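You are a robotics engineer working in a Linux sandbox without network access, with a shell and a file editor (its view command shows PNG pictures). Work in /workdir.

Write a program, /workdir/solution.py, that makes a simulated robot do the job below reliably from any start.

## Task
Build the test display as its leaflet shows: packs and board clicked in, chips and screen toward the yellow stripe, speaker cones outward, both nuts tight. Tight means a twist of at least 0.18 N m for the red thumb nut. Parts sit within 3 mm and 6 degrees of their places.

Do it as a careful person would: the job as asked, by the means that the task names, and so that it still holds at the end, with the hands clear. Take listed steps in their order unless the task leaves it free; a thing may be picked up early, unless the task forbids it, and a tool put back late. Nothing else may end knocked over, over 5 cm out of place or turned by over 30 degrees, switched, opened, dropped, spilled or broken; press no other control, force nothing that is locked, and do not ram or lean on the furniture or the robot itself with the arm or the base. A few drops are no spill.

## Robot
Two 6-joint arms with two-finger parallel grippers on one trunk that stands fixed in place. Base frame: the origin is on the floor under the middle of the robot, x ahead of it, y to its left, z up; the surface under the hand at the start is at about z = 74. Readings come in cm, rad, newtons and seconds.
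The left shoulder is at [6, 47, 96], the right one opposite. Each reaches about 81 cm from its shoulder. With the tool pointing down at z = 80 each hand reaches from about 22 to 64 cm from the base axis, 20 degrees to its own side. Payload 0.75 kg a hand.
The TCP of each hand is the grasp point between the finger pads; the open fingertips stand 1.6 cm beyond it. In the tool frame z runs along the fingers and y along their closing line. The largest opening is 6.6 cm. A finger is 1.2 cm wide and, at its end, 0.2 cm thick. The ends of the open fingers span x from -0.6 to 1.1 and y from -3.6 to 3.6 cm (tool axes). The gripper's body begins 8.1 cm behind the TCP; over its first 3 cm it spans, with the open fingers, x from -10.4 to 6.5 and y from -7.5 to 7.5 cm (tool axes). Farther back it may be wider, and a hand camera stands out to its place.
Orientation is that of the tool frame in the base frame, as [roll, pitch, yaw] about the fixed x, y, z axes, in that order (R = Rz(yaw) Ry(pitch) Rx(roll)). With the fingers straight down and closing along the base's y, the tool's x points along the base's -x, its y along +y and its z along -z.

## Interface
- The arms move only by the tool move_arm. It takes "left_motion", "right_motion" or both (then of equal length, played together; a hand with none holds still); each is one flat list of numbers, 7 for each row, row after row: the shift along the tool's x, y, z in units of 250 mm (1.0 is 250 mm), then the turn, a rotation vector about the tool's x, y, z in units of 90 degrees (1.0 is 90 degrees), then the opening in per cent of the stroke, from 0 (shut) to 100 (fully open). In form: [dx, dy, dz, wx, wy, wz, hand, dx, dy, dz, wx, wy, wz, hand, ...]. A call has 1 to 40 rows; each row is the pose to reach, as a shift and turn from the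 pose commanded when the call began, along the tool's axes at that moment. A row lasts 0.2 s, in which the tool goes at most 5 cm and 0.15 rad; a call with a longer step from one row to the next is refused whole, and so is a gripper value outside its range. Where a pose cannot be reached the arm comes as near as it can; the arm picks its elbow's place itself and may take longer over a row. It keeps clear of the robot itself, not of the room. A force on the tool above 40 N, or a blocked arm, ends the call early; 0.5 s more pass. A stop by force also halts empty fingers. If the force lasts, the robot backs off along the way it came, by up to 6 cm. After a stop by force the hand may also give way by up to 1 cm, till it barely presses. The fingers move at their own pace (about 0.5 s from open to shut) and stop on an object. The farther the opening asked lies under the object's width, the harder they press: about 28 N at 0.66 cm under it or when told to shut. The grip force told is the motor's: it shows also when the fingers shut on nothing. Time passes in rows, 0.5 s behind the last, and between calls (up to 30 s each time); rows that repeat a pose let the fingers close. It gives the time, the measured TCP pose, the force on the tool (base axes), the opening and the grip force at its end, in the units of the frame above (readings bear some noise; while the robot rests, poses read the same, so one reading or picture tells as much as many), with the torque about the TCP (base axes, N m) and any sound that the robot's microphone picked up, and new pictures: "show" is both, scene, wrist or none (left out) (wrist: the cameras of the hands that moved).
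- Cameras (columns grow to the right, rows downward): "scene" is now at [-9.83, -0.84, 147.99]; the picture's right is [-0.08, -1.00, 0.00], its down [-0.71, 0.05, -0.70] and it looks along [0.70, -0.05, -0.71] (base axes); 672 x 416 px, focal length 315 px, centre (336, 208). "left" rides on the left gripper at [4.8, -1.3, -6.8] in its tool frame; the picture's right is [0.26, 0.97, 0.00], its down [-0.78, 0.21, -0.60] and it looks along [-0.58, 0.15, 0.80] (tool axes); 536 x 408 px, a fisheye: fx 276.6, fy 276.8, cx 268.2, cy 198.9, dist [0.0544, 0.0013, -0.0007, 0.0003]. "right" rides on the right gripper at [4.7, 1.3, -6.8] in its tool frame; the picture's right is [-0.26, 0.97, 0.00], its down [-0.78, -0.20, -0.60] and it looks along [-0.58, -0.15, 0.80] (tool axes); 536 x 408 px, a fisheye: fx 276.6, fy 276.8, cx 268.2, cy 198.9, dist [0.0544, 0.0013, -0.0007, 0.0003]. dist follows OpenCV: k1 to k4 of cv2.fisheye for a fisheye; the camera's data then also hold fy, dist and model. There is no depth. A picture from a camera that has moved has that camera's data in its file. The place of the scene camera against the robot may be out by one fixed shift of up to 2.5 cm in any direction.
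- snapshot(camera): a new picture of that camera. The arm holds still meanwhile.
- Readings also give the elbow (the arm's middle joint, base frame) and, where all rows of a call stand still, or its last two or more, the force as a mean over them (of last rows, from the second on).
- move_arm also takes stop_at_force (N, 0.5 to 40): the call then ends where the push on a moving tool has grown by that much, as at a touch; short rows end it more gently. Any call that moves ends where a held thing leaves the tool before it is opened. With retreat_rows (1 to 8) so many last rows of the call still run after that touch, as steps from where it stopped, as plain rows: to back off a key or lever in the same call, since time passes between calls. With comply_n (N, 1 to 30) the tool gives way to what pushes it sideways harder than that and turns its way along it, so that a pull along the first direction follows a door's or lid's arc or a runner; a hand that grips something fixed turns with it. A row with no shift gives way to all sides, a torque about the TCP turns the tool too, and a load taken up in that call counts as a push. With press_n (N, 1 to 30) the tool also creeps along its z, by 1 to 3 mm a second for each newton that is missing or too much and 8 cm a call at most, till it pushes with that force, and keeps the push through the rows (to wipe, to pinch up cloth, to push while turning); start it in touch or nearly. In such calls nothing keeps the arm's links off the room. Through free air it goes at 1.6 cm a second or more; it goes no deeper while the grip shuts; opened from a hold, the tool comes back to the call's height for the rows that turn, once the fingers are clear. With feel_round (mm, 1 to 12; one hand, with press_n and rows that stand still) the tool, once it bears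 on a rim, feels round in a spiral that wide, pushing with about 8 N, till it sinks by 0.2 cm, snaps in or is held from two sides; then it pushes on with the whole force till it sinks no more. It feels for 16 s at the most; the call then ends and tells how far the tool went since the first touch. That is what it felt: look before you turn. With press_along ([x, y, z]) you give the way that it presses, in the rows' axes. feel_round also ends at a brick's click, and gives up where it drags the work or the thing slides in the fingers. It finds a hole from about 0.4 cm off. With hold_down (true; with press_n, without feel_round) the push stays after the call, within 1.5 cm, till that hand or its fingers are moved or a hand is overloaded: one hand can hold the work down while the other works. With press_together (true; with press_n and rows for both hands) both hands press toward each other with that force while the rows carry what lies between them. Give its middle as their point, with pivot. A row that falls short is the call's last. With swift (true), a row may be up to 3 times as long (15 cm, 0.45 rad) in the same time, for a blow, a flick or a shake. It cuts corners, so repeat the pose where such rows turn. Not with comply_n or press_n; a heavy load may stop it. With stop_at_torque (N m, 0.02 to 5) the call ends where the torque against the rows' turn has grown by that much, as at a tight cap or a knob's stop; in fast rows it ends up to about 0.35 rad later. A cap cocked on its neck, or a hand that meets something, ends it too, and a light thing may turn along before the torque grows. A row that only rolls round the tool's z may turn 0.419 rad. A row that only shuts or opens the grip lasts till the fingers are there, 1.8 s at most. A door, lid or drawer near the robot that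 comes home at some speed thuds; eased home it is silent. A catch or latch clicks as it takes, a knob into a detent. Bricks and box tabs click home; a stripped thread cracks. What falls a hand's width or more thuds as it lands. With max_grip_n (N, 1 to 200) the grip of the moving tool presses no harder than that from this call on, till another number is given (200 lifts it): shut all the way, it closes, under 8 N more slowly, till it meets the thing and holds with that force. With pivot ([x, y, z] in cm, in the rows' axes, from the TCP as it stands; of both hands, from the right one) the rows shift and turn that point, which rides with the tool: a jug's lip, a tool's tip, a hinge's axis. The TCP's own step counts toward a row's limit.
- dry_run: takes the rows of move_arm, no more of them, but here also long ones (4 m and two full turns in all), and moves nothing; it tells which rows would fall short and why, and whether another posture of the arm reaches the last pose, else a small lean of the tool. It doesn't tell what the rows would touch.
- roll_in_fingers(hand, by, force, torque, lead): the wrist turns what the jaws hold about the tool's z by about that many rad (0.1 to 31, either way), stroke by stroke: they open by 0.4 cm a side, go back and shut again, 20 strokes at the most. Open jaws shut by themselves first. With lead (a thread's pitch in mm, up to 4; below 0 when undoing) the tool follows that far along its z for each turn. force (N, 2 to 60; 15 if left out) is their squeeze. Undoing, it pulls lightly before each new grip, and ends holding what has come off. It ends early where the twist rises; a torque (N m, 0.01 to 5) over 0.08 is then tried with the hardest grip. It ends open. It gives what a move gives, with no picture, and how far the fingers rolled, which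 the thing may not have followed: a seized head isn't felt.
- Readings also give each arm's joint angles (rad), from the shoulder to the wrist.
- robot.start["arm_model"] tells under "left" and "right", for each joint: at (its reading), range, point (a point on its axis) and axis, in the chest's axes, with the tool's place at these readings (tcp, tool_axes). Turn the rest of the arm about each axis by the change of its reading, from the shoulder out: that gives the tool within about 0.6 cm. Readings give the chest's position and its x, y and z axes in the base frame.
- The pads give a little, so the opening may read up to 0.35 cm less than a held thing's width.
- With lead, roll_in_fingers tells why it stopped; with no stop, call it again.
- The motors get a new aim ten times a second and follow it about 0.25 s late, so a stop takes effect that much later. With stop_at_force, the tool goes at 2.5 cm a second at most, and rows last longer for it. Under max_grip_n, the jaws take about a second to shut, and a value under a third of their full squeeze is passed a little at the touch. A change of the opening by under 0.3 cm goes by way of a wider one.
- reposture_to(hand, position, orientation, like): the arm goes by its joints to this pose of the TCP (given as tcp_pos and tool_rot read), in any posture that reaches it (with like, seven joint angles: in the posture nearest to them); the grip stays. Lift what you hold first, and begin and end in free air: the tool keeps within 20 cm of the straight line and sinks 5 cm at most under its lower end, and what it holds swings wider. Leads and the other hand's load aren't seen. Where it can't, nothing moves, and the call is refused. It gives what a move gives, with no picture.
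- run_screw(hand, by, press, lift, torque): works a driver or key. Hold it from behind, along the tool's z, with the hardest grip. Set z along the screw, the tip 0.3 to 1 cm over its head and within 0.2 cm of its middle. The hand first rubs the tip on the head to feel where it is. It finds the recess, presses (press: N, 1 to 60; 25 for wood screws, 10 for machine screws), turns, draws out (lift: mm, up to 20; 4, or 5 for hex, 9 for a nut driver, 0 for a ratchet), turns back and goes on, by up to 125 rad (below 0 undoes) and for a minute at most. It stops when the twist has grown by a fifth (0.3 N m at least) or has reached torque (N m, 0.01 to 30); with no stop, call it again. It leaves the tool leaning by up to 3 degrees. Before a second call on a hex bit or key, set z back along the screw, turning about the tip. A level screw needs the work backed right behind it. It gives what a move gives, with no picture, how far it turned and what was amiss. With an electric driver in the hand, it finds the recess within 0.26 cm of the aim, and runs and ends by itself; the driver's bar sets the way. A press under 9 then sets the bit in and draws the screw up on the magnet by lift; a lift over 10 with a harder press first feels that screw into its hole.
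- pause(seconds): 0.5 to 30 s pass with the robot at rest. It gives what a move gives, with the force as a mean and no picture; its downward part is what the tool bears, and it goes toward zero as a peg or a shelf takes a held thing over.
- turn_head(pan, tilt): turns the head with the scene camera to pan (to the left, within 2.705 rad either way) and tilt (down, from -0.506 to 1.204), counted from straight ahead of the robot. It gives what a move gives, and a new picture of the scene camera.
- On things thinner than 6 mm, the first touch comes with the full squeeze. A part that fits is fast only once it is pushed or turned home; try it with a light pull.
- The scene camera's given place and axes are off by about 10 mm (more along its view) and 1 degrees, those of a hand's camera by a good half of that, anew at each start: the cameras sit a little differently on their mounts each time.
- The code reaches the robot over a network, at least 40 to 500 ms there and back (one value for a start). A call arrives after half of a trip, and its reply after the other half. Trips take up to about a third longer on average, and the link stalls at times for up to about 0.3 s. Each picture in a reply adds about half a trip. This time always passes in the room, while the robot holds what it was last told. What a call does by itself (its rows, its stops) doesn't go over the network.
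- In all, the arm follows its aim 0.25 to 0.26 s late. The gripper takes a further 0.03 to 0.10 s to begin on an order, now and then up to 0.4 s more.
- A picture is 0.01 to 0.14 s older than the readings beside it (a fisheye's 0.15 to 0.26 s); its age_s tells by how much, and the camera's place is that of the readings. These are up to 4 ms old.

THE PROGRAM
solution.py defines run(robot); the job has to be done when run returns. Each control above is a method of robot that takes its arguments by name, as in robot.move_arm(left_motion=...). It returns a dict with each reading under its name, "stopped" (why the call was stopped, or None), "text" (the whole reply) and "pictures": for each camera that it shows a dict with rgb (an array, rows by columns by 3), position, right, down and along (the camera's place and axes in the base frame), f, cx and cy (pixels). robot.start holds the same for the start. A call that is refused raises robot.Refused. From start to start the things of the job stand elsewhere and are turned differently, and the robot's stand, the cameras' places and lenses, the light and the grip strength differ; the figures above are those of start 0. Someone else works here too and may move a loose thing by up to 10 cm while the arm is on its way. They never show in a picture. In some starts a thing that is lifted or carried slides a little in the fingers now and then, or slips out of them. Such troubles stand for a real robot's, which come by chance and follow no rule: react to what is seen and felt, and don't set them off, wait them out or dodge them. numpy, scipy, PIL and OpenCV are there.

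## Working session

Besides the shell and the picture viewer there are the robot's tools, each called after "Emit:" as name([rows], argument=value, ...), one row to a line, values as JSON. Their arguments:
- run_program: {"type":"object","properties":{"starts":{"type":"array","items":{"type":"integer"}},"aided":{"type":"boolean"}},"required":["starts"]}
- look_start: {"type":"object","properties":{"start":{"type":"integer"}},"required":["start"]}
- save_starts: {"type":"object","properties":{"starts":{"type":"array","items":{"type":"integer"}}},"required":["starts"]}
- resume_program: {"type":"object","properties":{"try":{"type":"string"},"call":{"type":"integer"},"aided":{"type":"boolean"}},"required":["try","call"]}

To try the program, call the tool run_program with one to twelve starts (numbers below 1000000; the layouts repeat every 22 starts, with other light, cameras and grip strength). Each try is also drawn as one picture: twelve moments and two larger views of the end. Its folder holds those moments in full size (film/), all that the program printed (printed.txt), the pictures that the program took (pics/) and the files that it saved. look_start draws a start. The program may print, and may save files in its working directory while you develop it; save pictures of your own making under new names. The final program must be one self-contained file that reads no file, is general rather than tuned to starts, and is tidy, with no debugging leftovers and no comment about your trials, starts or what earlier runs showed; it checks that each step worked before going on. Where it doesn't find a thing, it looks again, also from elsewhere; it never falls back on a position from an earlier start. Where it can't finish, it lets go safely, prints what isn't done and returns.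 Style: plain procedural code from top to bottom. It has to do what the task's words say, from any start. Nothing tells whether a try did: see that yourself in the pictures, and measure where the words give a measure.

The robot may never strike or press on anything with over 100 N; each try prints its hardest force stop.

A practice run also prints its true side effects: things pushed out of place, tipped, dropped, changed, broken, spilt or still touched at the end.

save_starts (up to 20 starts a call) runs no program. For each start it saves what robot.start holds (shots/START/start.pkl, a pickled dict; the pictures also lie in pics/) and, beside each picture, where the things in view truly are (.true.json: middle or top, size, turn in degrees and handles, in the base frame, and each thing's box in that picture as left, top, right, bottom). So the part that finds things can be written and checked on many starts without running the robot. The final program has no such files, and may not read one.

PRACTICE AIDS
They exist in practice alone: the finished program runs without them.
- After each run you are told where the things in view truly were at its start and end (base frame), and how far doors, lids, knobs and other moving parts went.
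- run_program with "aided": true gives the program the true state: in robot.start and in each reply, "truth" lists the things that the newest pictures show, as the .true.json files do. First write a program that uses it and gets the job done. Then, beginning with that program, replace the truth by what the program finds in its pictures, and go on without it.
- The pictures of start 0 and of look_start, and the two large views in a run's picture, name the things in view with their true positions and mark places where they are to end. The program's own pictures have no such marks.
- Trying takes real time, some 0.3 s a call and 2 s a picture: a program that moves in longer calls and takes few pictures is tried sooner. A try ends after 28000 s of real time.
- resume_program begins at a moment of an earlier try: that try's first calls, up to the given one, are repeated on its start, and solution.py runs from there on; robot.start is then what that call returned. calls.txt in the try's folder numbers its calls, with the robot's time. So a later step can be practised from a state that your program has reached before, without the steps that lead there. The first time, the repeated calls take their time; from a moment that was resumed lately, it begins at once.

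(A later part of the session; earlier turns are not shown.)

```bash
cd /workdir; cat runs/021_start73/trace.txt | cut -c1-170 | head -120; cat dev/exp5.py; cat fv.py | head -40
```

```text
3 8s scene base 0.76 [39.7 -1.88] -0.96
3 8s scene rack 0.70 [43.0 19.4] 3.46
3 8s scene tray 0.41 [60.0 38.6] 1.78
3 8s scene lid 0.62 [52.9 -4.55] -12.38
5 26s mount left 0.94 178.75 [-2.18 -0.90 -2.38 -0.12 0.28 -0.12]
5 26s measure base left 0.78 1041 [16.6 22.8 4.35 0.14 -2.02 1.59] 
7 30s mount left 0.81 178.75 [0.04 -0.01 0.02 0.04 0.11 -0.05]
7 30s measure base left 0.78 1098 [1.48 -1.73 -0.30 0.19 -0.30 -0.12] 
9 34s measure base left 0.75 1311 [1.27 0.42 0.61 0.01 -0.22 0.13] 
11 38s measure base left 0.82 1318 [0.43 -0.42 -0.63 -0.09 0.03 -0.12] 
14 46s mount right 0.91 175.45 [3.11 1.00 -1.90 0.14 0.22 -0.36]
14 46s measure base right 0.75 1067 [9.20 15.4 -0.79 -1.37 -0.62 3.45] 
16 50s mount right 0.92 175.45 [0.01 -0.00 -0.02 -0.02 -0.03 0.00]
16 50s measure base right 0.80 1097 [0.36 -1.24 1.06 0.16 -0.03 0.05] 
18 55s measure base right 0.74 1331 [1.36 -0.40 0.20 -0.14 -0.04 -0.13] 
20 59s measure base right 0.81 1311 [-0.26 -0.64 0.11 -0.12 -0.02 0.19] 
20 59s SPOTS 8
23 67s measure tray left 0.15 565 [-28.1 4.25 -0.64 -0.20 0.09 -1.53] UNSEEN
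25 71s measure tray left 0.25 662 [-24.9 -3.91 -1.50 -0.01 -0.10 -1.38] UNSEEN
27 76s measure tray left 0.16 549 [-8.43 -26.6 0.21 -0.10 -0.10 -0.82] UNSEEN
29 81s scene base 0.77 [40.2 -0.74] -1.12
29 81s scene rack 0.69 [43.6 20.5] 3.43
29 81s scene tray 0.44 [60.5 39.7] 2.18
29 81s scene lid 0.67 [53.6 -3.34] -12.15
31 95s mount left 0.91 178.75 [0.01 0.01 0.02 -0.03 0.05 -0.04]
31 95s measure base left 0.77 1137 [-0.58 3.00 0.13 0.04 -0.06 0.97] 
33 99s mount left 0.81 178.75 [0.02 -0.00 0.01 -0.00 0.07 -0.02]
33 99s measure base left 0.79 1104 [0.25 0.74 -0.05 0.17 -0.10 -0.04] 
35 103s measure base left 0.74 1318 [0.15 0.24 0.03 -0.00 -0.05 0.08] 
37 107s measure base left 0.82 1303 [0.36 0.05 0.04 -0.06 -0.09 -0.10] 
40 115s mount right 0.93 175.45 [-0.00 0.01 0.01 0.05 0.04 0.01]
40 115s measure base right 0.73 1126 [-0.27 -0.28 0.12 -0.14 -0.00 -0.01] 
42 118s mount right 0.92 175.45 [0.02 -0.01 0.01 0.01 0.03 0.01]
42 118s measure base right 0.80 1089 [0.06 0.28 0.20 0.01 -0.13 -0.01] 
44 123s measure base right 0.73 1326 [-0.11 -0.35 0.07 -0.08 -0.02 -0.04] 
46 127s measure base right 0.81 1305 [0.14 -0.37 -0.15 -0.01 0.02 0.09] 
46 127s SPOTS 8
49 135s measure tray left 0.14 564 [-27.5 5.08 1.36 -0.15 0.14 -2.01] UNSEEN
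51 138s measure tray left 0.24 655 [-25.1 -3.43 -0.78 -0.15 -0.31 -1.72] UNSEEN
53 143s measure tray left 0.17 541 [-7.88 -26.0 -0.57 0.01 -0.03 -0.99] UNSEEN
55 148s scene base 0.77 [40.0 0.27] -1.05
55 148s scene rack 0.70 [43.3 21.5] 3.58
55 148s scene tray 0.38 [60.3 40.8] 2.37
55 148s scene lid 0.65 [53.3 -2.35] 167.63
57 160s mount left 0.87 178.75 [-0.00 0.02 0.02 -0.03 0.02 -0.03]
57 160s measure base left 0.79 1107 [1.58 -6.80 -0.17 0.02 -0.02 0.92] 
59 164s mount left 0.80 178.75 [0.01 -0.00 0.01 -0.00 0.03 -0.01]
59 164s measure base left 0.78 1079 [0.16 -0.17 0.15 0.09 -0.09 -0.11] 
61 168s measure base left 0.75 1333 [0.30 0.74 -0.00 0.10 -0.08 0.19] 
63 172s measure base left 0.82 1303 [-0.20 -0.01 0.11 -0.07 -0.01 -0.08] 
66 180s mount right 0.93 175.10 [-0.00 0.00 -0.00 0.03 0.02 0.01]
66 180s measure base right 0.73 1129 [-0.18 -0.08 0.06 -0.06 0.01 -0.03] 
68 184s mount right 0.93 175.10 [0.01 -0.00 0.00 -0.00 0.03 0.01]
68 184s measure base right 0.80 1089 [0.28 0.45 0.25 0.05 -0.14 0.09] 
70 188s measure base right 0.73 1339 [0.02 -0.40 0.34 -0.05 -0.04 -0.02] 
72 192s measure base right 0.81 1306 [-0.03 -0.08 -0.17 0.01 0.05 0.08] 
72 192s SPOTS 8
75 200s measure tray left 0.15 569 [-28.4 4.03 -0.33 -0.26 0.04 -2.17] UNSEEN
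77 203s measure tray left 0.24 666 [-25.7 -4.36 -0.90 -0.16 -0.14 -1.79] UNSEEN
79 208s measure tray left 0.16 540 [-9.30 -26.4 0.14 -0.11 0.01 -0.99] UNSEEN
79 208s TROUBLE the kit was not found
RESUME=None; UNTIL=14; _run=run
def run(robot):
    robot=_wrap(robot); del SEATS[UNTIL:]
    try:
        if RESUME:
            job=restore(RESUME,robot); job.__dict__.setdefault('done',list(job.seated)); build(job); wind_up(job)
        else: _run(robot)
    except Exception:
        import traceback; trace(traceback.format_exc()); print(traceback.format_exc()[-600:])
    print(DEV.calls, round(DEV.clock))
#!/usr/bin/env python3
"""fv.py RUN cols scale crop(0|px) sel...   sel = call number or glob on the fit's name; -n no marks"""
import sys,glob,pickle,cv2,numpy as np,os
args=[a for a in sys.argv[1:] if a!='-n']; marks='-n' not in sys.argv
run,cols,scale,crop=args[0],int(args[1]),float(args[2]),int(args[3]); ims=[]
for sel in args[4:]:
    if ':' in sel: run,sel=sel.split(':')
    d0=sorted(glob.glob(f'/workdir/runs/{run}*'))[0] if not os.path.isdir(f'/workdir/runs/{run}') else f'/workdir/runs/{run}'
    if sel[0]=='p': files=sorted(glob.glob(f'{d0}/fits/pic_{int(sel[1:]):04d}_*'))
    else:
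        n,_,k=sel.partition('_'); files=sorted(glob.glob(f'{d0}/fits/{int(n):04d}_*{k}*.pkl' if n.isdigit() else f'{d0}/fits/[0-9]*{sel}*.pkl'))
        if n.isdigit(): files=files[-1:]
    for f in files:
        d=pickle.load(open(f,'rb')); p=d if 'rgb' in d else pickle.load(open(d['pic'],'rb'))
        im=cv2.resize((255*(p['rgb']/255)**.75).astype(np.uint8)[...,::-1],None,fx=scale,fy=scale,interpolation=cv2.INTER_CUBIC if scale>=1 else cv2.INTER_AREA)
        if marks:
            for px,q in zip(d.get('px',[]),d.get('q',[])): cv2.circle(im,tuple(int(x) for x in np.rint(((px+.5)*scale-.5)*16)),int(16*.4*min(scale,2.2)),(0,255,0) if q>.4 else (255,0,255),-1,cv2.LINE_AA,4)
        if crop: im=cv2.getRectSubPix(im,(crop,crop),tuple(float(round(x*scale)) for x in d.get('centre',(268,150))))
        if p.get('dist') is not None: im=cv2.rotate(im,cv2.ROTATE_180)
        l=os.path.basename(d0)[4:].replace('start','s')+' '+os.path.basename(f)[:-4]+(' %.2f %d'%(d['score'],d['count']) if 'score' in d else '')
        cv2.putText(im,l,(4,14),0,.45,(0,0,0),3); cv2.putText(im,l,(4,14),0,.45,(0,255,255),1); ims.append(im)
h=max(i.shape[0] for i in ims); w=max(i.shape[1] for i in ims)
ims=[cv2.copyMakeBorder(i,0,h-i.shape[0],0,w-i.shape[1],0) for i in ims]
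while len(ims)%cols: ims.append(ims[0]*0)
cv2.imwrite('/workdir/v/m.png',np.vstack([np.hstack(ims[i:i+cols]) for i in range(0,len(ims),cols)])); print(len(ims),'tiles')
```

```bash
cd /workdir; ls runs/021_start84/pics | head -8; ls runs/021_start84/fits | head -20; grep -h "scene tray" runs/01[78]*/trace.txt runs/02*/trace.txt | awk '{print $5,$6,$7,$8}' | tr '\n' ';'; echo; grep -h "measure tray" runs/01[78]*/trace.txt runs/02*/trace.txt | awk '$1<30{print $6}' | tr '\n' ' '; cat src/d_vision.py
```

```text
000_left.json
000_left.png
000_right.json
000_right.png
000_scene.json
000_scene.png
004_scene.json
004_scene.png
0005_0001_base.pkl
0007_0002_base.pkl
0009_0003_base.pkl
0011_0004_base.pkl
0014_0005_base.pkl
0016_0006_base.pkl
0018_0007_base.pkl
0020_0008_base.pkl
0023_0009_tray.pkl
0025_0010_tray.pkl
0027_0011_tray.pkl
0031_0012_base.pkl
0033_0013_base.pkl
0035_0014_base.pkl
0037_0015_base.pkl
0040_0016_base.pkl
0042_0017_base.pkl
0044_0018_base.pkl
0046_0019_base.pkl
0049_0020_tray.pkl
0.59 [44.6 -21.6] 6.93;0.64 [53.0 -14.8] 0.97;0.66 [43.0 -21.4] 4.37;0.71 [49.3 -17.6] -0.18;0.79 [40.3 -22.3] -5.46;0.72 [52.2 -21.6] -5.17;0.58 [43.0 -18.0] -5.52;0.60 [41.7 -23.5] 0.81;0.60 [50.5 -28.5] -2.99;0.62 [35.8 -33.7] -4.12;0.74 [41.4 -25.8] 5.54;0.66 [48.2 -19.0] 5.88;0.65 [46.3 -20.2] -7.24;0.62 [41.8 -6.81] 4.14;0.73 [42.5 -10.8] -5.42;0.65 [49.3 -21.2] 2.72;0.52 [48.7 -28.9] 4.25;0.68 [47.4 -14.0] 6.65;0.67 [44.6 -18.4] 7.16;0.73 [38.7 -24.0] -2.91;0.75 [42.3 -16.4] -2.07;0.43 [47.6 -32.6] -0.04;0.49 [45.3 -31.6] -2.96;0.49 [45.2 -31.9] -2.35;0.70 [48.8 -18.1] 7.05;0.65 [50.4 -15.4] 1.45;0.75 [40.2 -19.0] 5.12;0.59 [48.3 -20.0] -0.08;0.61 [38.7 -26.5] -3.94;0.72 [50.2 -24.4] -5.08;0.67 [42.9 -24.9] 1.69;0.71 [40.6 -19.2] -5.40;0.71 [40.3 -21.8] 0.05;0.58 [38.6 -33.7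] -5.96;0.71 [46.2 -14.1] 8.46;0.63 [49.1 -28.9] -2.72;0.69 [47.5 -20.5] -7.89;0.53 [47.7 -31.4] 2.98;0.53 [46.4 -17.0] 7.57;0.41 [60.0 38.6] 1.78;0.44 [60.5 39.7] 2.18;0.38 [60.3 40.8] 2.37;0.73 [48.8 -18.4] -1.05;0.65 [53.8 -22.3] -4.73;0.71 [41.8 -18.8] -4.21;0.49 [48.8 -31.1] -2.51;0.39 [58.8 27.3] 2.36;0.41 [56.3 27.4] 3.22;0.38 [38.1 -33.9] 174.14;0.78 [45.9 -15.3] 6.47;
0.64 0.59 0.65 0.71 0.63 0.70 0.66 0.67 0.62 0.72 0.69 0.63 0.55 0.66 0.61 0.67 0.70 0.66 0.65 0.68 0.66 0.60 0.63 0.65 0.68 0.67 0.71 0.69 0.59 0.68 0.64 0.63 0.60 0.59 0.65 0.70 0.68 0.15 0.25 0.16 0.67 0.67 0.53 0.68 0.18 0.23 0.18 0.67 
# ----------------------------------------------------------------------------------------------
# Pictures, and fitting the shapes' edges to them
# ----------------------------------------------------------------------------------------------
OPPONENT = np.float32([[0.5, 1.0, 0.5], [0.9, -1.0, 0.5], [0.2, 0.0, -1.0]])  # brightness, red, yellow
OPPONENT[:, 1:] *= 1.5
WHITENESS = 1.6


def make_view(picture):
    T = pose(picture["position"], np.column_stack([picture["right"], picture["down"], picture["along"]]))
    U, _, V = np.linalg.svd(T[:3, :3])
    T[:3, :3] = U @ V
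    rgb = np.asarray(picture["rgb"], np.float32)
    return Record(T=T, rgb=rgb, light=cv2.GaussianBlur((rgb / 255) ** 2.2, (0, 0), 0.6), slopes={},
                  focal=np.array([picture["f"], picture.get("fy", picture["f"])]),
                  centre=np.array([picture["cx"], picture["cy"]]) - 0.5, dist=picture.get("dist"),
                  hands=[], table=thing("table", TABLE, np.eye(4)))


def bend(view, angle):
    a2, k = angle * angle, view.dist
    return angle * (1 + a2 * (k[0] + a2 * (k[1] + a2 * (k[2] + a2 * k[3]))))


def project(view, points):
    local = (np.asarray(points, float) - view.T[:3, 3]) @ view.T[:3, :3]
    if view.dist is None:
        return local[..., :2] / np.maximum(local[..., 2:], 1e-3) * view.focal + view.centre
    r = np.maximum(np.linalg.norm(local[..., :2], axis=-1, keepdims=True), 1e-9)
    return local[..., :2] / r * bend(view, np.minimum(np.arctan2(r, local[..., 2:]), 1.7)) * view.focal + view.centre


def rays_of(view, pixels):
    xy = (np.asarray(pixels, float) - view.centre) / view.focal
    r = np.maximum(np.linalg.norm(xy, axis=-1, keepdims=True), 1e-9)
    angle = np.arctan(r) if view.dist is None else r
    if view.dist is not None:
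        for _ in range(6):
            angle = angle * r / bend(view, angle)
    return np.concatenate([xy / r * np.sin(angle), np.cos(angle)], -1) @ view.T[:3, :3].T


def on_level(view, pixels, z):
    rays = rays_of(view, pixels)
    return view.T[:3, 3] + rays * (z - view.T[2, 3]) / np.minimum(rays[..., 2:], -1e-3)


def in_picture(view, pixels, margin=4):
    height, width = view.rgb.shape[:2]
    inside = (pixels.min(-1) > margin) & (pixels[..., 0] < width - margin) & (pixels[..., 1] < height - margin)
    return inside & (np.linalg.norm(pixels - view.centre, axis=-1) < (1e4 if view.dist is None else 315))


def pixel_values(image, pixels):
    flat = pixels.reshape(-1, 2).astype(np.float32)
    flat = np.vstack([flat, np.zeros((-len(flat) % 512, 2), np.float32)]).reshape(-1, 512, 2)
    values = cv2.remap(image, flat, None, cv2.INTER_LINEAR, borderMode=cv2.BORDER_REPLICATE)
    return values.reshape(flat.shape[0] * 512, -1)[:pixels.size // 2].reshape(*pixels.shape[:-1], -1)


def pixel_shifts(view, points):
    """How each point's pixel moves as the point moves: N x 2 x 3."""
    here = project(view, points)
    return here, np.stack([(project(view, points + e * 1e-3) - here) * 1e3 for e in np.eye(3)], -1)


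def lit(colour, normal, rays):
    """The colour that a face shows; the screen mirrors the pale room where it is seen at a slant."""
    plain = colour * (0.66 + 0.34 * np.maximum(normal[:, 2:], 0) + 0.12 * np.minimum(normal[:, 2:], 0))
    glossy = (colour == GLASS).all(1) | (colour == NAVY).all(1)
    glare = (glossy * (1 - np.abs((normal * rays).sum(1))) ** 5)[:, None]
    return (plain ** 2.2 + glare * 200 ** 2.2) ** 0.4545


def edge_marks(view, wanted, others, spacing=4.0):
    """Points on the visible edges of the wanted things, with the step in colour expected across each."""
    eye, parts = view.T[:3, 3], []
    for index, item in enumerate(wanted):
        edges = item.shape.edges
        sight = apply(inv(item.T), eye) - edges[:, :3]
        first, second = (sight * edges[:, 6:9]).sum(1) > 0, (sight * edges[:, 9:]).sum(1) > 0
        edges = edges[(first != second) | (first & ((edges[:, 6:9] * edges[:, 9:]).sum(1) < 0.8))]
        ends = project(view, apply(item.T, edges[:, :6].reshape(-1, 2, 3)))
        length = np.minimum(np.linalg.norm(ends[:, 1] - ends[:, 0], axis=1), 600) / spacing
        count = np.floor(length + (np.arange(len(edges)) * 0.618) % 1).astype(int)
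        which = np.repeat(np.arange(len(edges)), count)
        share = (np.arange(len(which)) - np.repeat(np.cumsum(count) - count, count) + 0.5) / count[which]
        along = edges[which, 3:6] - edges[which, :3]
        local = edges[which, :3] + along * share[:, None]
        parts.append((np.full(len(which), index), local, apply(item.T, local), unit(along) @ item.T[:3, :3].T))
    owner, local, points, along = (np.concatenate(p) for p in zip(*parts))
    pixels, shifts = pixel_shifts(view, points)
    keep = in_picture(view, pixels)
    owner, local, points, along, pixels, shifts = (a[keep] for a in (owner, local, points, along, pixels, shifts))
    across = unit(np.einsum("nij,nj->ni", shifts, along))[:, ::-1] * [1, -1]
    sides = np.array([-0.5, 0.5, -1.8, 1.8])[:, None, None]
    rays = rays_of(view, pixels + sides * across).reshape(-1, 3)
    distance, hit, colour, normal = cast(eye, rays, wanted + others)
    shade = (lit(colour, normal, rays) @ OPPONENT).reshape(4, -1, 3)
    level = shade[..., 0].mean(0) / WHITENESS + 30
    distance, hit, normal = distance.reshape(4, -1), hit.reshape(4, -1), normal.reshape(4, -1, 3)
    behind = distance - np.linalg.norm(points - eye, axis=1)
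    seen = ((hit[:2] == owner) & (np.abs(behind[:2]) < 0.3)).any(0) & (behind[:2].min(0) > -0.4)
    seen &= ~((hit[2:] != owner) & (behind[2:] < -0.6)).any(0)
    step = (shade[1] + shade[3] - shade[0] - shade[2]) / 2 / level[:, None]
    size = np.linalg.norm(step, axis=1)
    crease = ((normal[0] * normal[1]).sum(1) < 0.8) | (np.abs(behind[0] - behind[1]) > 1.0)
    sure = (np.linalg.norm(shade[1] - shade[0], axis=1) > 0.2 * level) & (size > 0.2)
    keep = seen & (sure | crease)
    weight = np.where(sure, np.clip(size * 1.6, 0.5, 1.0), 0.35)
    return Record(owner=owner[keep], local=local[keep], across=across[keep], step=unit(step[keep]), sure=sure[keep],
                  weight=weight[keep])


def strength(slope, step, sure):
    """How well a slope in colour (last axis) tells of the expected edge, from 0 to 1."""
    size = np.sqrt((slope * slope).sum(-1)) + 1e-6
    agreed = np.maximum((slope * step).sum(-1), 0)
    value = np.where(sure, agreed * agreed / size, size)
    return value, value * value / (value * value + 0.05 ** 2)


def slope_image(view, blur):
    if blur not in view.slopes:
        image = cv2.GaussianBlur(view.rgb @ OPPONENT, (0, 0), blur)
        level = (image[..., :1] / WHITENESS + 25) / (blur / 1.3)
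        view.slopes[blur] = np.concatenate([np.gradient(image, axis=1) / level, np.gradient(image, axis=0) / level],
                                           2).reshape(-1, 6)
    return view.slopes[blur]


def freedom(slide, twist, axes=None):
    """How far a pose may be off: one column for each way, shifts in cm and turns in degrees about the axes."""
    axes = np.eye(3) if axes is None else axes[:3, :3]
    columns = np.kron(np.eye(2), axes) * np.r_[np.broadcast_to(slide, 3), np.broadcast_to(twist, 3) * DEG]
    return columns[:, np.abs(columns).sum(0) > 0]


def mark_points(wanted, marks):
    frames = np.array([item.T for item in wanted])[marks.owner]
    return np.einsum("nij,nj->ni", frames[:, :3, :3], marks.local) + frames[:, :3, 3]


def some_marks(marks, count):
    return np.unique(np.linspace(0, len(marks.owner) - 1, count).astype(int))


def edge_score(view, pixels, marks, pick, blur):
    """How well the picked marks lie on edges, for each of many sets of their pixels."""
    height, width = view.rgb.shape[:2]
    spots = np.rint(pixels).astype(int)
    slopes = slope_image(view, blur)[np.clip(spots[..., 1], 0, height - 1) * width + np.clip(spots[..., 0], 0, width - 1)]
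    across = marks.across[pick].astype(np.float32)
    slope = slopes[..., :3] * across[:, :1] + slopes[..., 3:] * across[:, 1:]
    return strength(slope * 0.6, marks.step[pick].astype(np.float32), marks.sure[pick])[1] @ marks.weight[pick] / marks.weight[pick].sum()


def sweep(view, wanted, others, shifts, blur):
    """How well the things would fit the picture at each of the shifts."""
    marks = edge_marks(view, wanted, others)
    if len(marks.owner) < 8:
        return np.zeros(len(shifts))
    pick = some_marks(marks, 140)
    return edge_score(view, project(view, mark_points(wanted, marks)[pick] + shifts[:, None]), marks, pick, blur)


def hunt(view, pixels, motion, marks, count):
    """Searches the likely values for the few that lay the marks on edges."""
    pick = some_marks(marks, 260)
    pixels, motion, weight = pixels[pick], motion[pick], marks.weight[pick] / marks.weight[pick].sum()
    rows = np.einsum("ni,nik->nk", marks.across[pick], motion)
    power, ways = np.linalg.eigh(rows.T @ (rows * weight[:, None]))
    power = np.sqrt(np.maximum(power, 1e-9))
    dice = np.random.default_rng(0)

    def rate(values, blur):
        spots = pixels + (values @ motion.reshape(-1, len(power)).T).reshape(len(values), -1, 2)
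        return edge_score(view, spots, marks, pick, blur) - 0.006 * (values * values).sum(1)

    tries = int(np.clip(np.prod(np.maximum(power / 1.2, 1)) * 3, 100, 2500))
    values = np.vstack([np.zeros(len(power)), (dice.normal(size=(tries, len(power))) * 1.2 * (power > 1.2)) @ ways.T])
    for blur, keep, reach in ((3.0, 6 * count, 3.0), (3.0, 4 * count, 2.0), (2.0, 3 * count, 1.5), (2.0, count, 0.0)):
        order = np.argsort(-np.concatenate([rate(v, blur) for v in np.array_split(values, len(values) // 300 + 1)]))
        places, best = values[order] @ ways * power, []
        free = np.ones(len(order), bool)
        while len(best) < keep and free.any():
            best.append(np.argmax(free))
            free &= np.linalg.norm(places - places[best[-1]], axis=1) > 3.0
        values = values[order[best]]
        if reach:
            jitter = dice.normal(size=(20, len(values), len(power))) * np.minimum(0.6 * reach / power, 0.5) @ ways.T
            values = np.vstack([values, (values + jitter).reshape(-1, len(power))])
    return values


def snap(view, pixels, motion, marks, values, reaches):
    """Moves the values till the marks lie on the nearest fitting edges; also gives each mark's quality."""
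    offsets = np.arange(-7, 7.1, 0.5)
    along = marks.across[:, ::-1] * [1, -1]
    line = pixels[:, None] + offsets[:, None] * marks.across[:, None]
    light = sum(pixel_values(view.light, line + k * along[:, None]) for k in (-1.2, 0, 1.2)) / 3
    profile = 255 * light ** 0.4545 @ OPPONENT
    slope = profile[:, 2:] - profile[:, :-2]
    level = (profile[:, 2:, 0] + profile[:, :-2, 0]) / 2 / WHITENESS + 25
    value, _ = strength(255 * (light[:, 2:] - light[:, :-2]) @ OPPONENT, marks.step[:, None], marks.sure[:, None])
    _, score = strength(slope / level[..., None], marks.step[:, None], marks.sure[:, None])
    before, here, after = value[:, :-2], value[:, 1:-1], value[:, 2:]
    score = score[:, 1:-1] * ((here >= before) & (here > after))
    spots = offsets[2:-2] + 0.25 * np.clip((after - before) / np.maximum(2 * here - before - after, 1e-6), -1, 1)
    rows, change = np.einsum("ni,nik->nk", marks.across, motion), np.zeros(len(values))
    for reach in reaches:
        pull = score * np.exp(-0.5 * ((spots - (rows @ change)[:, None]) / reach) ** 2)
        best = pull.argmax(1)[:, None]
        weight = np.take_along_axis(pull, best, 1)[:, 0] * marks.weight / max(reach, 1.0) ** 2
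        information = rows.T @ (rows * weight[:, None]) + np.eye(len(values))
        change = np.linalg.solve(information, rows.T @ (weight * np.take_along_axis(spots, best, 1)[:, 0]) - values)
    quality = (score * np.exp(-0.5 * (spots - (rows @ change)[:, None]) ** 2)).max(1)
    return values + change, quality, information


def fit(view, wanted, others, ways, pivot, riders=(), search=4):
    """Moves the wanted things and their riders together, turning about the pivot, till their edges lie on the picture's."""
    starts = [(item, item.T) for item in [*wanted, *riders]]

    def displace(values):
        step = ways @ values
        for item, T in starts:
            item.T = pose(pivot + step[:3], rot(step[3:])) @ pose(-pivot) @ T

    def motion():
        points = mark_points(wanted, marks)
        pixels, shifts = pixel_shifts(view, points)
        return pixels, np.concatenate([shifts, np.cross((points - pivot)[:, None], shifts)], 2) @ ways

    values = np.zeros(ways.shape[1])
    nothing = Record(score=0.0, count=0.0, values=values, spread=np.eye(len(values)))
    marks, rated = edge_marks(view, wanted, others), []
    if len(marks.owner) < 8:
        return nothing
    for values in hunt(view, *motion(), marks, search):
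        for reaches in ((3, 3, 2, 2), (2, 1.5, 1, 1)):
            displace(values)
            values, quality, _ = snap(view, *motion(), marks, values, reaches)
        rated.append((np.average(quality, weights=marks.weight) - 0.004 * values @ values, values))
    values = max(rated, key=lambda r: r[0])[1]
    for reaches in ((2.5, 2, 1.5, 1), (1.2, 1, 0.8, 0.8)):
        displace(values)
        marks = edge_marks(view, wanted, others, 3.0)
        if len(marks.owner) < 8:
            return nothing
        values, quality, information = snap(view, *motion(), marks, values, reaches)
    displace(values)
    return Record(score=float(np.average(quality, weights=marks.weight)), count=float(marks.weight.sum()), values=values,
                  spread=np.linalg.inv(information), marks=marks, quality=quality)
```

```bash
cd /workdir; python3 - <<'EOF'
import cv2,numpy as np
a=[cv2.imread(f'runs/021_start{s}/pics/004_scene.png') for s in (84,73,82)]
cv2.imwrite('v/m.png',np.vstack([cv2.resize(i[120:340,100:600],None,fx=2,fy=2,interpolation=cv2.INTER_CUBIC) for i in a]))
EOF
```

```text
(no output)
```

View /workdir/v/m.png

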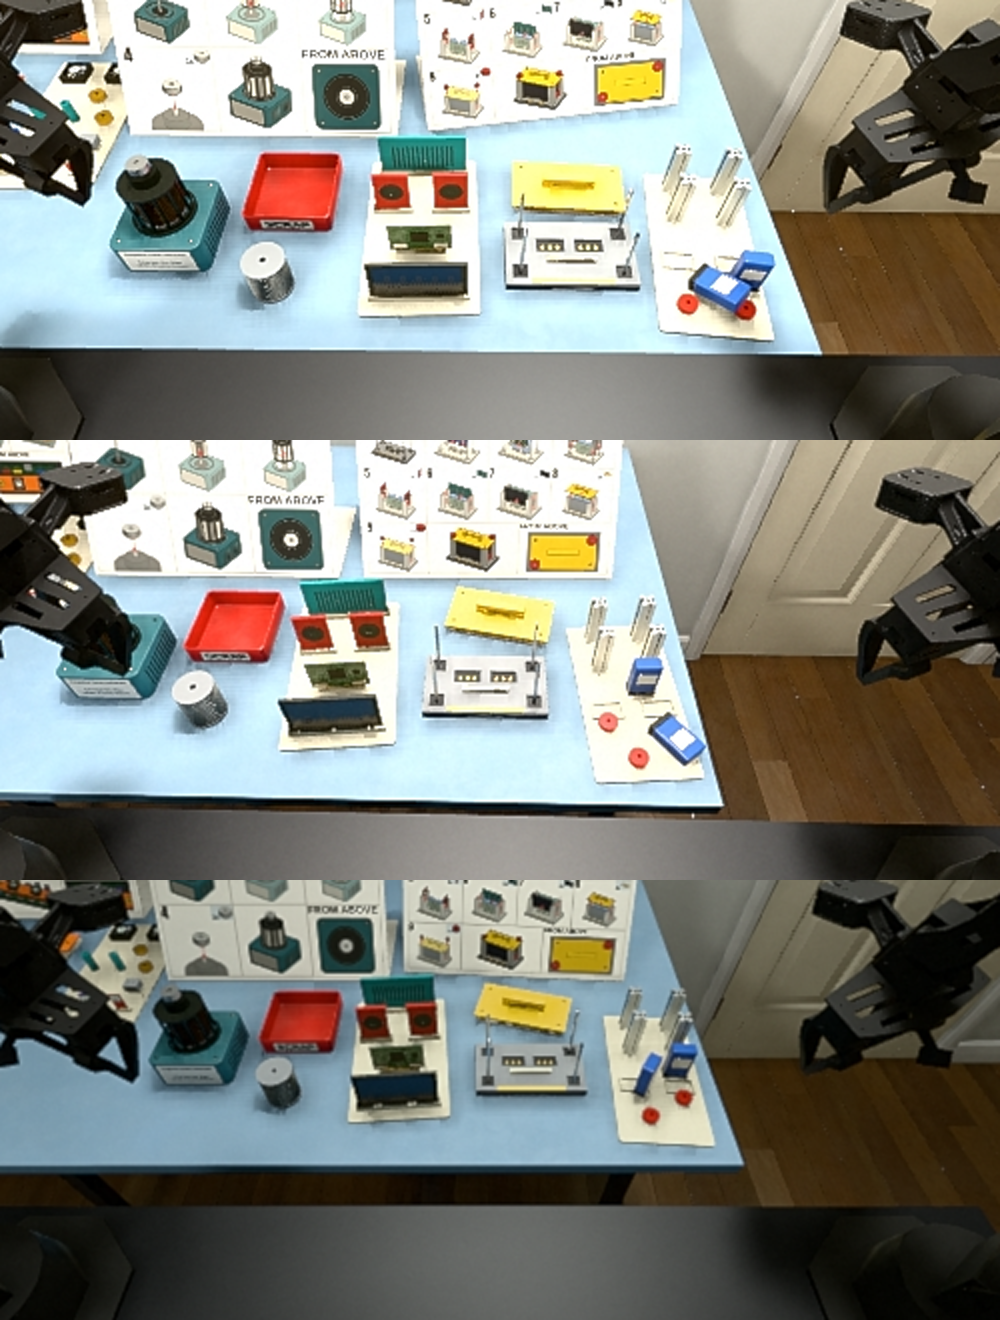

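```bash
cd /workdir; grep -n "MOVE\|TROUBLE" runs/021_start82/trace.txt | tail -22 | cut -c1-150; grep -n "MOVE\|TROUBLE" runs/021_start74/trace.txt | tail -22| cut -c1-150; cat tr.sh
```

```text
451:400 910s MOVE back wall wall left -42 True
480:426 975s MOVE screen screen right 28 True
505:453 1047s TROUBLE the right arm was stopped: stopped in row 13 (right hand): the force on the tool passed its limit at 40 N (the readings are from
508:460 1070s TROUBLE the left arm was stopped: stopped in row 2 (left hand): the force on the tool passed its limit at 40 N (the readings are from af
642:558 1251s TROUBLE the screen is not seen in the hand
658:573 1280s TROUBLE the screen is not seen in the hand
664:580 1301s MOVE screen screen right 28 True
667:585 1314s TROUBLE the screen is not where it was
671:590 1326s MOVE screen screen right 28 True
674:595 1340s TROUBLE the screen is not where it was
678:600 1352s MOVE screen screen right 28 True
681:605 1365s TROUBLE the screen is not where it was
685:610 1378s MOVE screen screen right 28 True
688:615 1391s TROUBLE the screen is not where it was
692:620 1403s MOVE screen screen right 28 True
695:625 1417s TROUBLE the screen is not where it was
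699:630 1429s MOVE screen screen right 28 True
702:635 1442s TROUBLE the screen is not where it was
706:640 1454s MOVE screen screen right 28 True
709:645 1468s TROUBLE the screen is not where it was
713:650 1480s MOVE screen screen right 28 True
716:655 1494s TROUBLE the screen is not where it was
325:289 673s MOVE left speaker speaker left 0 True
354:314 736s MOVE back wall wall left -21 True
507:430 952s TROUBLE the wall does not go in
620:519 1141s TROUBLE the wall is not seen in the hand
637:535 1178s TROUBLE the wall is not seen in the hand
650:547 1201s TROUBLE the wall is not seen in the hand
654:554 1223s MOVE back wall wall left -21 True
657:558 1230s TROUBLE the wall is not where it was
661:562 1237s MOVE back wall wall left -21 True
664:566 1244s TROUBLE the wall is not where it was
668:570 1250s MOVE back wall wall left -21 True
671:574 1257s TROUBLE the wall is not where it was
675:578 1264s MOVE back wall wall left -21 True
678:582 1271s TROUBLE the wall is not where it was
682:586 1278s MOVE back wall wall left -21 True
685:590 1284s TROUBLE the wall is not where it was
689:594 1291s MOVE back wall wall left -21 True
692:598 1298s TROUBLE the wall is not where it was
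696:602 1305s MOVE back wall wall left -21 True
699:606 1311s TROUBLE the wall is not where it was
703:610 1318s MOVE back wall wall left -21 True
706:614 1325s TROUBLE the wall is not where it was
#!/bin/bash
# tr.sh RUN [from] [to]
awk -v a=${2:-0} -v b=${3:-99999} '$1>=a && $1<=b' runs/$1/trace.txt | grep -v -E " settle | measure .*\] $| mount | pressed | spots | scene " | cut -c1-${W:-170}
```

```bash
cd /workdir; sed -n 451,530p runs/021_start82/trace.txt | cut -c1-200; sed -n 425,465p runs/021_start82/calls.txt | cut -c1-160
```

```text
400 910s MOVE back wall wall left -42 True
403 920s measure wall left 0.91 566 [-0.25 -0.71 1.00 0.13 0.41 -0.18] 
405 928s measure wall left 0.73 213 [0.37 -0.13 1.66 0.02 0.54 0.13] 
406 930s settle 0 [0.18 0.57 -0.97] [0.14 0.10 0.03]
407 932s settle 0 [-0.16 -0.23 0.50] [0.05 -0.10 0.30]
408 934s gripped 0.42 [1.21 -0.30 -0.87 0.36 0.08 0.15]
409 935s lifted 0.42
412 945s settle 0 [0.33 -0.74 -0.70] [-0.34 -0.11 0.08]
414 945s measure base right 0.72 1002 [-0.11 -0.00 -0.09 -0.00 -0.14 -0.29] 
414 945s measure base left 0.66 249 [-0.29 0.06 1.49 -0.01 -0.20 0.02] 
414 945s measure wall right 0.85 691 [-0.06 -0.33 0.46 -0.01 -0.24 0.42] 
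414 945s hover 0 [0.03 0.41 -0.28] grip [0.55 -0.09 0.06 0.12 0.16 -0.07]
414 945s settle 0 [-0.08 -0.40 0.29] [-0.18 -0.17 -0.19]
414 945s hovering [-1.88 -1.10 4.71] [-1.87 -8.82 0.17] 0.42
415 949s touched [-2.92 -2.08 -1.10] [-2.36 -9.52 0.22] 0.42
416 952s drawn [1.21 -1.04 -4.57] [-2.03 -8.37 0.20] 0.42
417 955s upright [1.81 -0.83 -6.08] [-0.04 -0.40 -0.19] 0.42
418 958s sunk [0.68 -0.29 -12.6] [0.09 -0.14 -0.06] 0.42
419 960s slid [-0.36 -0.06 36.1] [-0.11 -0.39 0.27] 0.42
420 963s slid [-0.43 -0.18 7.90] [-0.08 -0.28 0.09] 0.42
421 965s slid [-0.66 0.21 -1.20] [-0.14 -0.19 0.06] 0.42
421 965s ATTEMPT wall 0 True
424 970s measure base right 0.72 978 [0.01 -0.06 -0.10 -0.05 0.03 -0.01] 
424 970s measure wall right 0.83 165 [-0.63 -0.24 1.03 0.26 -0.16 0.29] 
425 970s measure base left 0.65 494 [-0.58 0.97 -2.22 0.30 0.04 0.14] 
425 970s measure wall left 0.81 83 [0.28 0.40 -0.30 -0.09 -0.03 -0.17] 
425 970s RELEASED True [-0.19 0.41 0.41 0.18 -0.04 0.15] base [47.3 -9.62] -0.39
426 975s CHECKPOINT back wall real 1133 cpu 52 rss ['192216']
426 975s plan screen 9.13 [('right', 28, 0.5, 1.3, 0)]
426 975s MOVE screen screen right 28 True
429 986s measure screen right 0.64 164 [0.02 -4.25 1.60 -0.85 0.63 -0.82] 
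431 989s measure screen right 0.92 137 [0.87 0.14 0.15 -0.20 -0.33 0.19] 
432 991s settle 0 [0.07 -1.93 -1.19] [-0.36 -0.12 -0.18]
433 993s settle 1 [-0.53 -0.80 -0.19] [-0.25 -0.16 -0.04]
434 994s settle 0 [0.04 0.23 -0.96] [0.03 0.01 -0.09]
435 996s gripped 0.45 [-0.71 0.08 -1.27 -0.02 -0.08 -0.01]
436 998s lifted 0.45
439 1010s settle 0 [-0.61 1.18 -1.36] [-0.07 0.11 -0.05]
441 1010s measure base left 0.70 631 [-0.14 0.54 1.20 0.12 -0.09 -0.01] 
441 1010s measure base right 0.56 661 [0.88 0.69 0.34 0.14 -0.27 0.03] 
441 1010s measure screen left 0.71 261 [0.22 0.93 -1.45 0.16 -0.00 -0.16] 
441 1010s hover 0 [0.30 -1.31 -0.02] grip [0.32 0.01 1.33 0.00 0.07 0.03]
441 1010s settle 0 [-0.29 1.31 0.01] [0.06 -0.04 0.00]
442 1013s settle 1 [0.78 0.50 1.22] [0.06 -0.13 0.05]
443 1015s settle 2 [-0.37 0.26 1.03] [0.13 0.23 0.13]
443 1015s hovering [-2.17 -1.25 3.97] [1.80 -9.25 -0.12] 0.45
444 1017s touched [-3.38 -1.06 -1.32] [2.19 -9.39 -0.11] 0.45
445 1020s drawn [-1.95 -1.27 -2.58] [2.31 -8.94 -0.10] 0.45
446 1023s redrawn [1.70 -0.62 -5.48] [2.10 -8.36 -0.03] 0.45
447 1026s upright [0.74 0.86 -3.35] [0.08 -0.22 -0.21] 0.45
448 1029s sunk [-2.00 4.95 -9.39] [-0.04 0.03 -0.73] 0.47
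449 1032s slid [9.65 -4.60 65.7] [1.45 -0.35 -2.21] 0.57
450 1035s slid [11.9 -5.25 62.6] [1.48 -0.38 -3.11] 0.65
451 1039s STOPPED stopped in row 13 (right hand): the force on the tool passed its limit at 40 N (the readings are from after the stop); the commanded pose is now the measured one
453 1047s TROUBLE the right arm was stopped: stopped in row 13 (right hand): the force on the tool passed its limit at 40 N (the readings are from after the stop); the commanded pose is now the measur
456 1056s measure base left 0.70 899 [0.66 0.24 0.69 0.09 -0.21 0.06] 
458 1064s STOPPED stopped in row 2 (left hand): the force on the tool passed its limit at 40 N (the readings are from after the stop); the commanded pose is now the measured one
460 1070s TROUBLE the left arm was stopped: stopped in row 2 (left hand): the force on the tool passed its limit at 40 N (the readings are from after the stop); the commanded pose is now the measured 
463 1079s measure base left 0.70 894 [-0.21 0.35 0.65 0.07 -0.16 0.08] 
466 1090s settle 0 [-2.06 -1.65 -3.07] [-0.32 0.26 0.28]
468 1090s measure base left 0.70 628 [-0.00 0.66 0.81 0.10 -0.08 -0.03] 
468 1090s measure base right 0.59 622 [0.86 0.04 0.24 0.02 -0.13 -0.05] 
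468 1090s measure screen left 0.58 280 [-1.09 12.7 5.99 11.6 0.46 1.85] 
468 1090s hover 0 [1.76 13.8 -2.87] grip [-12.6 0.35 0.45 -0.28 -10.1 0.10]
468 1090s settle 0 [-2.25 -13.8 2.08] [-10.4 -0.06 -1.44]
469 1093s settle 1 [1.64 -0.93 1.87] [-0.84 -0.20 -0.62]
470 1095s settle 2 [1.45 -1.17 1.60] [-0.85 -0.35 -0.16]
472 1095s measure base left 0.71 627 [0.11 -0.01 0.16 0.08 -0.06 -0.03] 
472 1095s measure base right 0.60 779 [-0.38 0.43 -0.00 0.19 -0.30 0.25] 
472 1095s measure screen left 0.66 269 [-1.23 0.96 2.78 0.99 0.53 0.13] 
472 1095s hover 1 [-1.60 2.35 -0.31] grip [-1.91 0.32 -1.35 -0.24 -1.19 0.04]
472 1095s settle 0 [1.52 -2.37 0.48] [-1.97 -0.60 -0.26]
473 1098s settle 1 [-1.32 1.09 1.60] [-0.38 -0.33 0.22]
474 1099s settle 2 [-0.95 0.71 1.51] [-0.29 -0.32 0.34]
475 1100s settle 3 [-1.23 0.71 1.51] [-0.28 -0.32 0.23]
476 1102s settle 4 [0.04 0.76 1.62] [0.13 -0.30 -0.17]
476 1102s hovering [-1.76 -0.74 3.38] [1.83 -8.71 0.17] 0.45
477 1104s touched [-2.54 -0.56 -0.53] [1.93 -9.20 0.06] 0.45
478 1107s drawn [1.37 -0.04 -4.43] [1.50 -8.46 0.15] 0.45
479 1110s upright [2.23 0.41 -4.50] [-0.20 0.04 0.18] 0.45
425 970.6 s snapshot
426 974.6 s move_arm
427 981.1 s move_arm
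428 986.1 s move_arm
429 986.5 s snapshot
430 988.9 s move_arm
431 989.2 s snapshot
432 991.1 s move_arm
433 992.7 s move_arm
434 994.5 s move_arm
435 996.3 s move_arm
436 998.3 s move_arm
437 1003.2 s move_arm
438 1008.5 s move_arm
439 1010.4 s move_arm
440 1010.8 s snapshot
441 1011.3 s snapshot
442 1013.3 s move_arm
443 1014.7 s move_arm
444 1016.7 s move_arm
445 1019.8 s move_arm
446 1022.8 s move_arm
447 1025.9 s move_arm
448 1029.4 s move_arm
449 1031.8 s move_arm
450 1035.2 s move_arm
451 1038.8 s move_arm
452 1044.0 s move_arm
453 1046.9 s move_arm
454 1051.1 s move_arm
455 1056.0 s move_arm
456 1056.3 s snapshot
457 1062.6 s move_arm
458 1064.0 s move_arm
459 1068.3 s move_arm
460 1069.8 s move_arm
461 1074.4 s move_arm
462 1079.2 s move_arm
463 1079.5 s snapshot
464 1084.3 s move_arm
465 1088.9 s move_arm
```

```bash
cd /workdir; sed -n 354,440p runs/021_start74/trace.txt | cut -c1-200
```

```text
314 736s MOVE back wall wall left -21 True
316 740s measure wall left 0.91 548 [0.50 0.53 -0.57 0.14 0.37 -0.09] 
318 747s measure wall left 0.64 241 [0.21 -1.07 -0.10 -0.07 0.64 0.27] 
319 749s settle 0 [-0.40 0.24 -0.23] [0.05 -0.08 0.03]
320 751s settle 0 [-0.58 0.51 -2.07] [0.12 0.02 -0.17]
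321 753s settle 1 [-0.55 0.40 0.12] [0.12 0.02 -0.15]
322 755s gripped 0.43 [-0.03 0.47 -0.57 -0.07 -0.12 0.13]
323 756s lifted 0.43
326 766s settle 0 [-1.02 -1.09 -0.18] [-0.10 -0.02 0.02]
328 766s measure base right 0.68 791 [0.67 -0.59 0.08 -0.03 -0.20 -0.29] 
328 766s measure base left 0.70 486 [-0.64 -0.77 0.50 0.02 -0.09 -0.09] 
328 766s measure wall right 0.82 498 [-0.43 -0.20 -1.52 -0.46 -0.10 0.48] 
328 766s hover 0 [1.15 2.20 -2.46] grip [-0.77 0.05 1.29 0.02 0.43 -0.11]
328 766s settle 0 [-1.55 -2.10 2.33] [0.32 -0.06 -0.19]
329 769s settle 1 [-0.33 -1.45 3.76] [0.28 -0.05 -0.29]
330 770s settle 2 [0.99 -0.61 -0.33] [0.35 0.10 -0.03]
331 772s settle 3 [1.45 -0.74 -0.66] [0.40 0.04 -0.01]
332 773s settle 4 [-0.35 0.99 -1.31] [0.82 0.44 0.01]
332 773s hovering [-2.16 -2.48 6.31] [-2.91 -9.42 0.05] 0.43
333 775s touched [-3.91 -2.45 0.66] [-2.42 -9.56 0.09] 0.43
334 778s drawn [0.46 -0.95 -4.35] [-1.95 -8.58 -0.10] 0.43
335 782s upright [0.33 -1.70 -1.12] [-0.29 -0.14 0.21] 0.43
336 785s sunk [-2.92 1.93 -5.18] [-0.32 -0.09 0.45] 0.45
336 785s ATTEMPT wall 0 False
338 789s settle 0 [-2.97 -2.00 -3.01] [0.09 0.22 -0.30]
339 790s settle 1 [-3.21 -0.42 -1.70] [0.36 0.53 -0.51]
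341 790s measure base right 0.68 811 [0.41 0.11 -0.02 -0.05 -0.12 -0.13] 
341 790s measure base left 0.69 485 [-0.30 -0.36 0.07 0.06 -0.11 0.12] 
341 790s measure wall right 0.81 524 [-0.73 -5.06 1.20 -3.55 -0.07 -0.03] 
341 790s hover 0 [3.35 -4.01 -1.91] grip [4.54 -0.00 0.93 0.06 3.40 -0.12]
341 790s settle 0 [-3.55 4.10 1.22] [3.76 0.49 -0.16]
342 793s settle 1 [3.35 1.20 2.85] [0.04 -0.36 0.54]
343 795s settle 2 [3.77 1.58 0.98] [0.05 -0.46 0.33]
344 796s settle 3 [-1.85 -0.75 -0.42] [0.16 -0.10 0.20]
346 796s measure base right 0.69 808 [0.11 0.05 -0.07 -0.04 -0.08 -0.05] 
346 796s measure base left 0.69 511 [-0.54 0.38 -0.32 0.12 -0.01 0.02] 
346 796s measure wall right 0.82 503 [-0.90 0.49 -0.37 0.21 0.35 0.04] 
346 796s hover 1 [2.02 1.60 0.21] grip [-1.02 0.19 -0.08 -0.13 -0.32 -0.04]
346 796s settle 0 [-1.98 -1.59 -0.47] [-0.11 -0.19 0.12]
347 799s settle 1 [-0.28 0.51 -1.90] [0.05 -0.09 -0.20]
347 799s hovering [-2.09 -2.01 6.90] [-2.13 -8.89 0.20] 0.43
348 801s touched [-2.03 -2.25 -0.67] [-2.28 -9.26 0.09] 0.43
349 804s drawn [1.62 -0.39 -4.40] [-1.99 -8.41 0.07] 0.43
350 807s upright [1.08 -0.85 -2.30] [-0.64 -0.02 0.54] 0.43
351 811s sunk [-3.97 4.02 -7.45] [-0.28 -0.02 0.87] 0.47
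351 811s ATTEMPT wall 0 False
353 814s settle 0 [0.08 1.01 -2.40] [0.09 0.17 -0.09]
355 814s measure base right 0.69 806 [-0.18 0.11 -0.06 0.00 -0.09 -0.02] 
355 814s measure base left 0.69 482 [0.19 -0.19 -0.36 0.09 -0.08 0.07] 
355 814s measure wall right 0.81 524 [-0.12 -8.06 0.93 -5.41 0.06 -0.63] 
355 814s hover 0 [0.50 -9.11 -2.38] grip [7.76 -0.07 1.78 0.07 5.09 -0.05]
355 814s settle 0 [-0.74 9.19 1.95] [5.17 0.12 0.68]
356 817s settle 1 [-1.15 2.82 -4.07] [1.26 0.30 0.23]
357 819s settle 2 [-1.03 -0.85 -0.55] [0.02 0.04 -0.34]
359 819s measure base right 0.69 807 [0.05 0.05 0.01 0.04 -0.06 -0.02] 
359 819s measure base left 0.68 602 [-0.69 -1.01 1.82 -0.03 -0.14 -0.22] 
359 819s measure wall right 0.81 517 [0.49 -8.18 1.24 -6.73 -0.58 -0.39] 
359 819s hover 1 [1.99 -4.31 -3.94] grip [5.97 -0.51 0.58 0.43 3.82 -0.17]
359 819s settle 0 [-2.52 4.46 3.42] [3.84 0.36 -0.15]
360 822s settle 1 [-0.83 -1.35 4.56] [-0.03 -0.12 -0.20]
362 822s measure base right 0.68 804 [0.06 0.15 0.01 0.03 -0.07 -0.02] 
362 822s measure base left 0.66 660 [1.20 0.25 -0.49 0.04 -0.07 0.20] 
362 822s measure wall right 0.81 493 [0.65 -3.95 0.68 -4.05 -0.75 -0.40] 
362 822s hover 2 [-0.55 -1.68 -6.03] grip [3.00 -0.28 -0.24 0.23 2.36 -0.05]
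362 822s settle 0 [-0.37 1.89 5.98] [2.41 -0.02 0.15]
363 825s settle 1 [3.01 1.16 1.71] [-0.01 -0.40 0.56]
364 826s settle 2 [-1.24 1.31 1.97] [0.42 -0.02 -0.04]
365 828s settle 3 [-0.22 -0.13 1.99] [0.12 -0.29 -0.02]
365 828s hovering [-2.02 -1.37 3.01] [-2.22 -8.69 0.04] 0.43
366 830s touched [-0.78 -3.82 -1.35] [-2.08 -9.36 -0.65] 0.43
367 833s drawn [3.73 -2.31 -5.03] [-1.74 -8.59 -0.08] 0.47
368 836s redrawn [2.32 2.24 -5.19] [-1.31 -8.44 0.11] 0.43
369 839s upright [1.29 1.25 -2.37] [0.17 -0.05 -0.17] 0.43
370 842s sunk [-1.98 2.65 -9.01] [-0.29 -0.17 0.32] 0.47
370 842s ATTEMPT wall 0.12 False
372 846s settle 0 [0.84 0.78 0.20] [-0.03 -0.10 0.27]
374 846s measure base right 0.67 806 [-0.07 -0.19 -0.08 0.01 -0.02 -0.01] 
374 846s measure base left 0.59 640 [-0.19 0.19 -0.64 0.08 -0.21 0.15] 
374 846s measure wall right 0.81 486 [-0.68 -3.66 -2.36 -6.77 0.43 -0.61] 
374 846s hover 0 [-0.90 -3.68 -8.58] grip [2.45 0.16 2.47 -0.09 5.75 -0.10]
374 846s settle 0 [-0.40 3.99 8.48] [5.76 -0.37 1.07]
375 849s settle 1 [-1.77 1.32 -2.52] [1.07 0.43 0.10]
376 851s settle 2 [-1.16 -0.09 -3.19] [0.10 0.19 -0.20]
378 851s measure base right 0.67 806 [0.20 -0.01 -0.04 0.02 -0.03 -0.05] 
378 851s measure base left 0.59 696 [-0.24 -0.31 -0.26 0.03 0.02 0.01] 
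378 851s measure wall right 0.79 521 [-1.00 -3.75 0.28 -2.98 0.29 -0.40] 
378 851s hover 1 [1.63 -1.52 1.46] grip [1.81 -0.02 0.05 0.03 1.42 -0.08]
```

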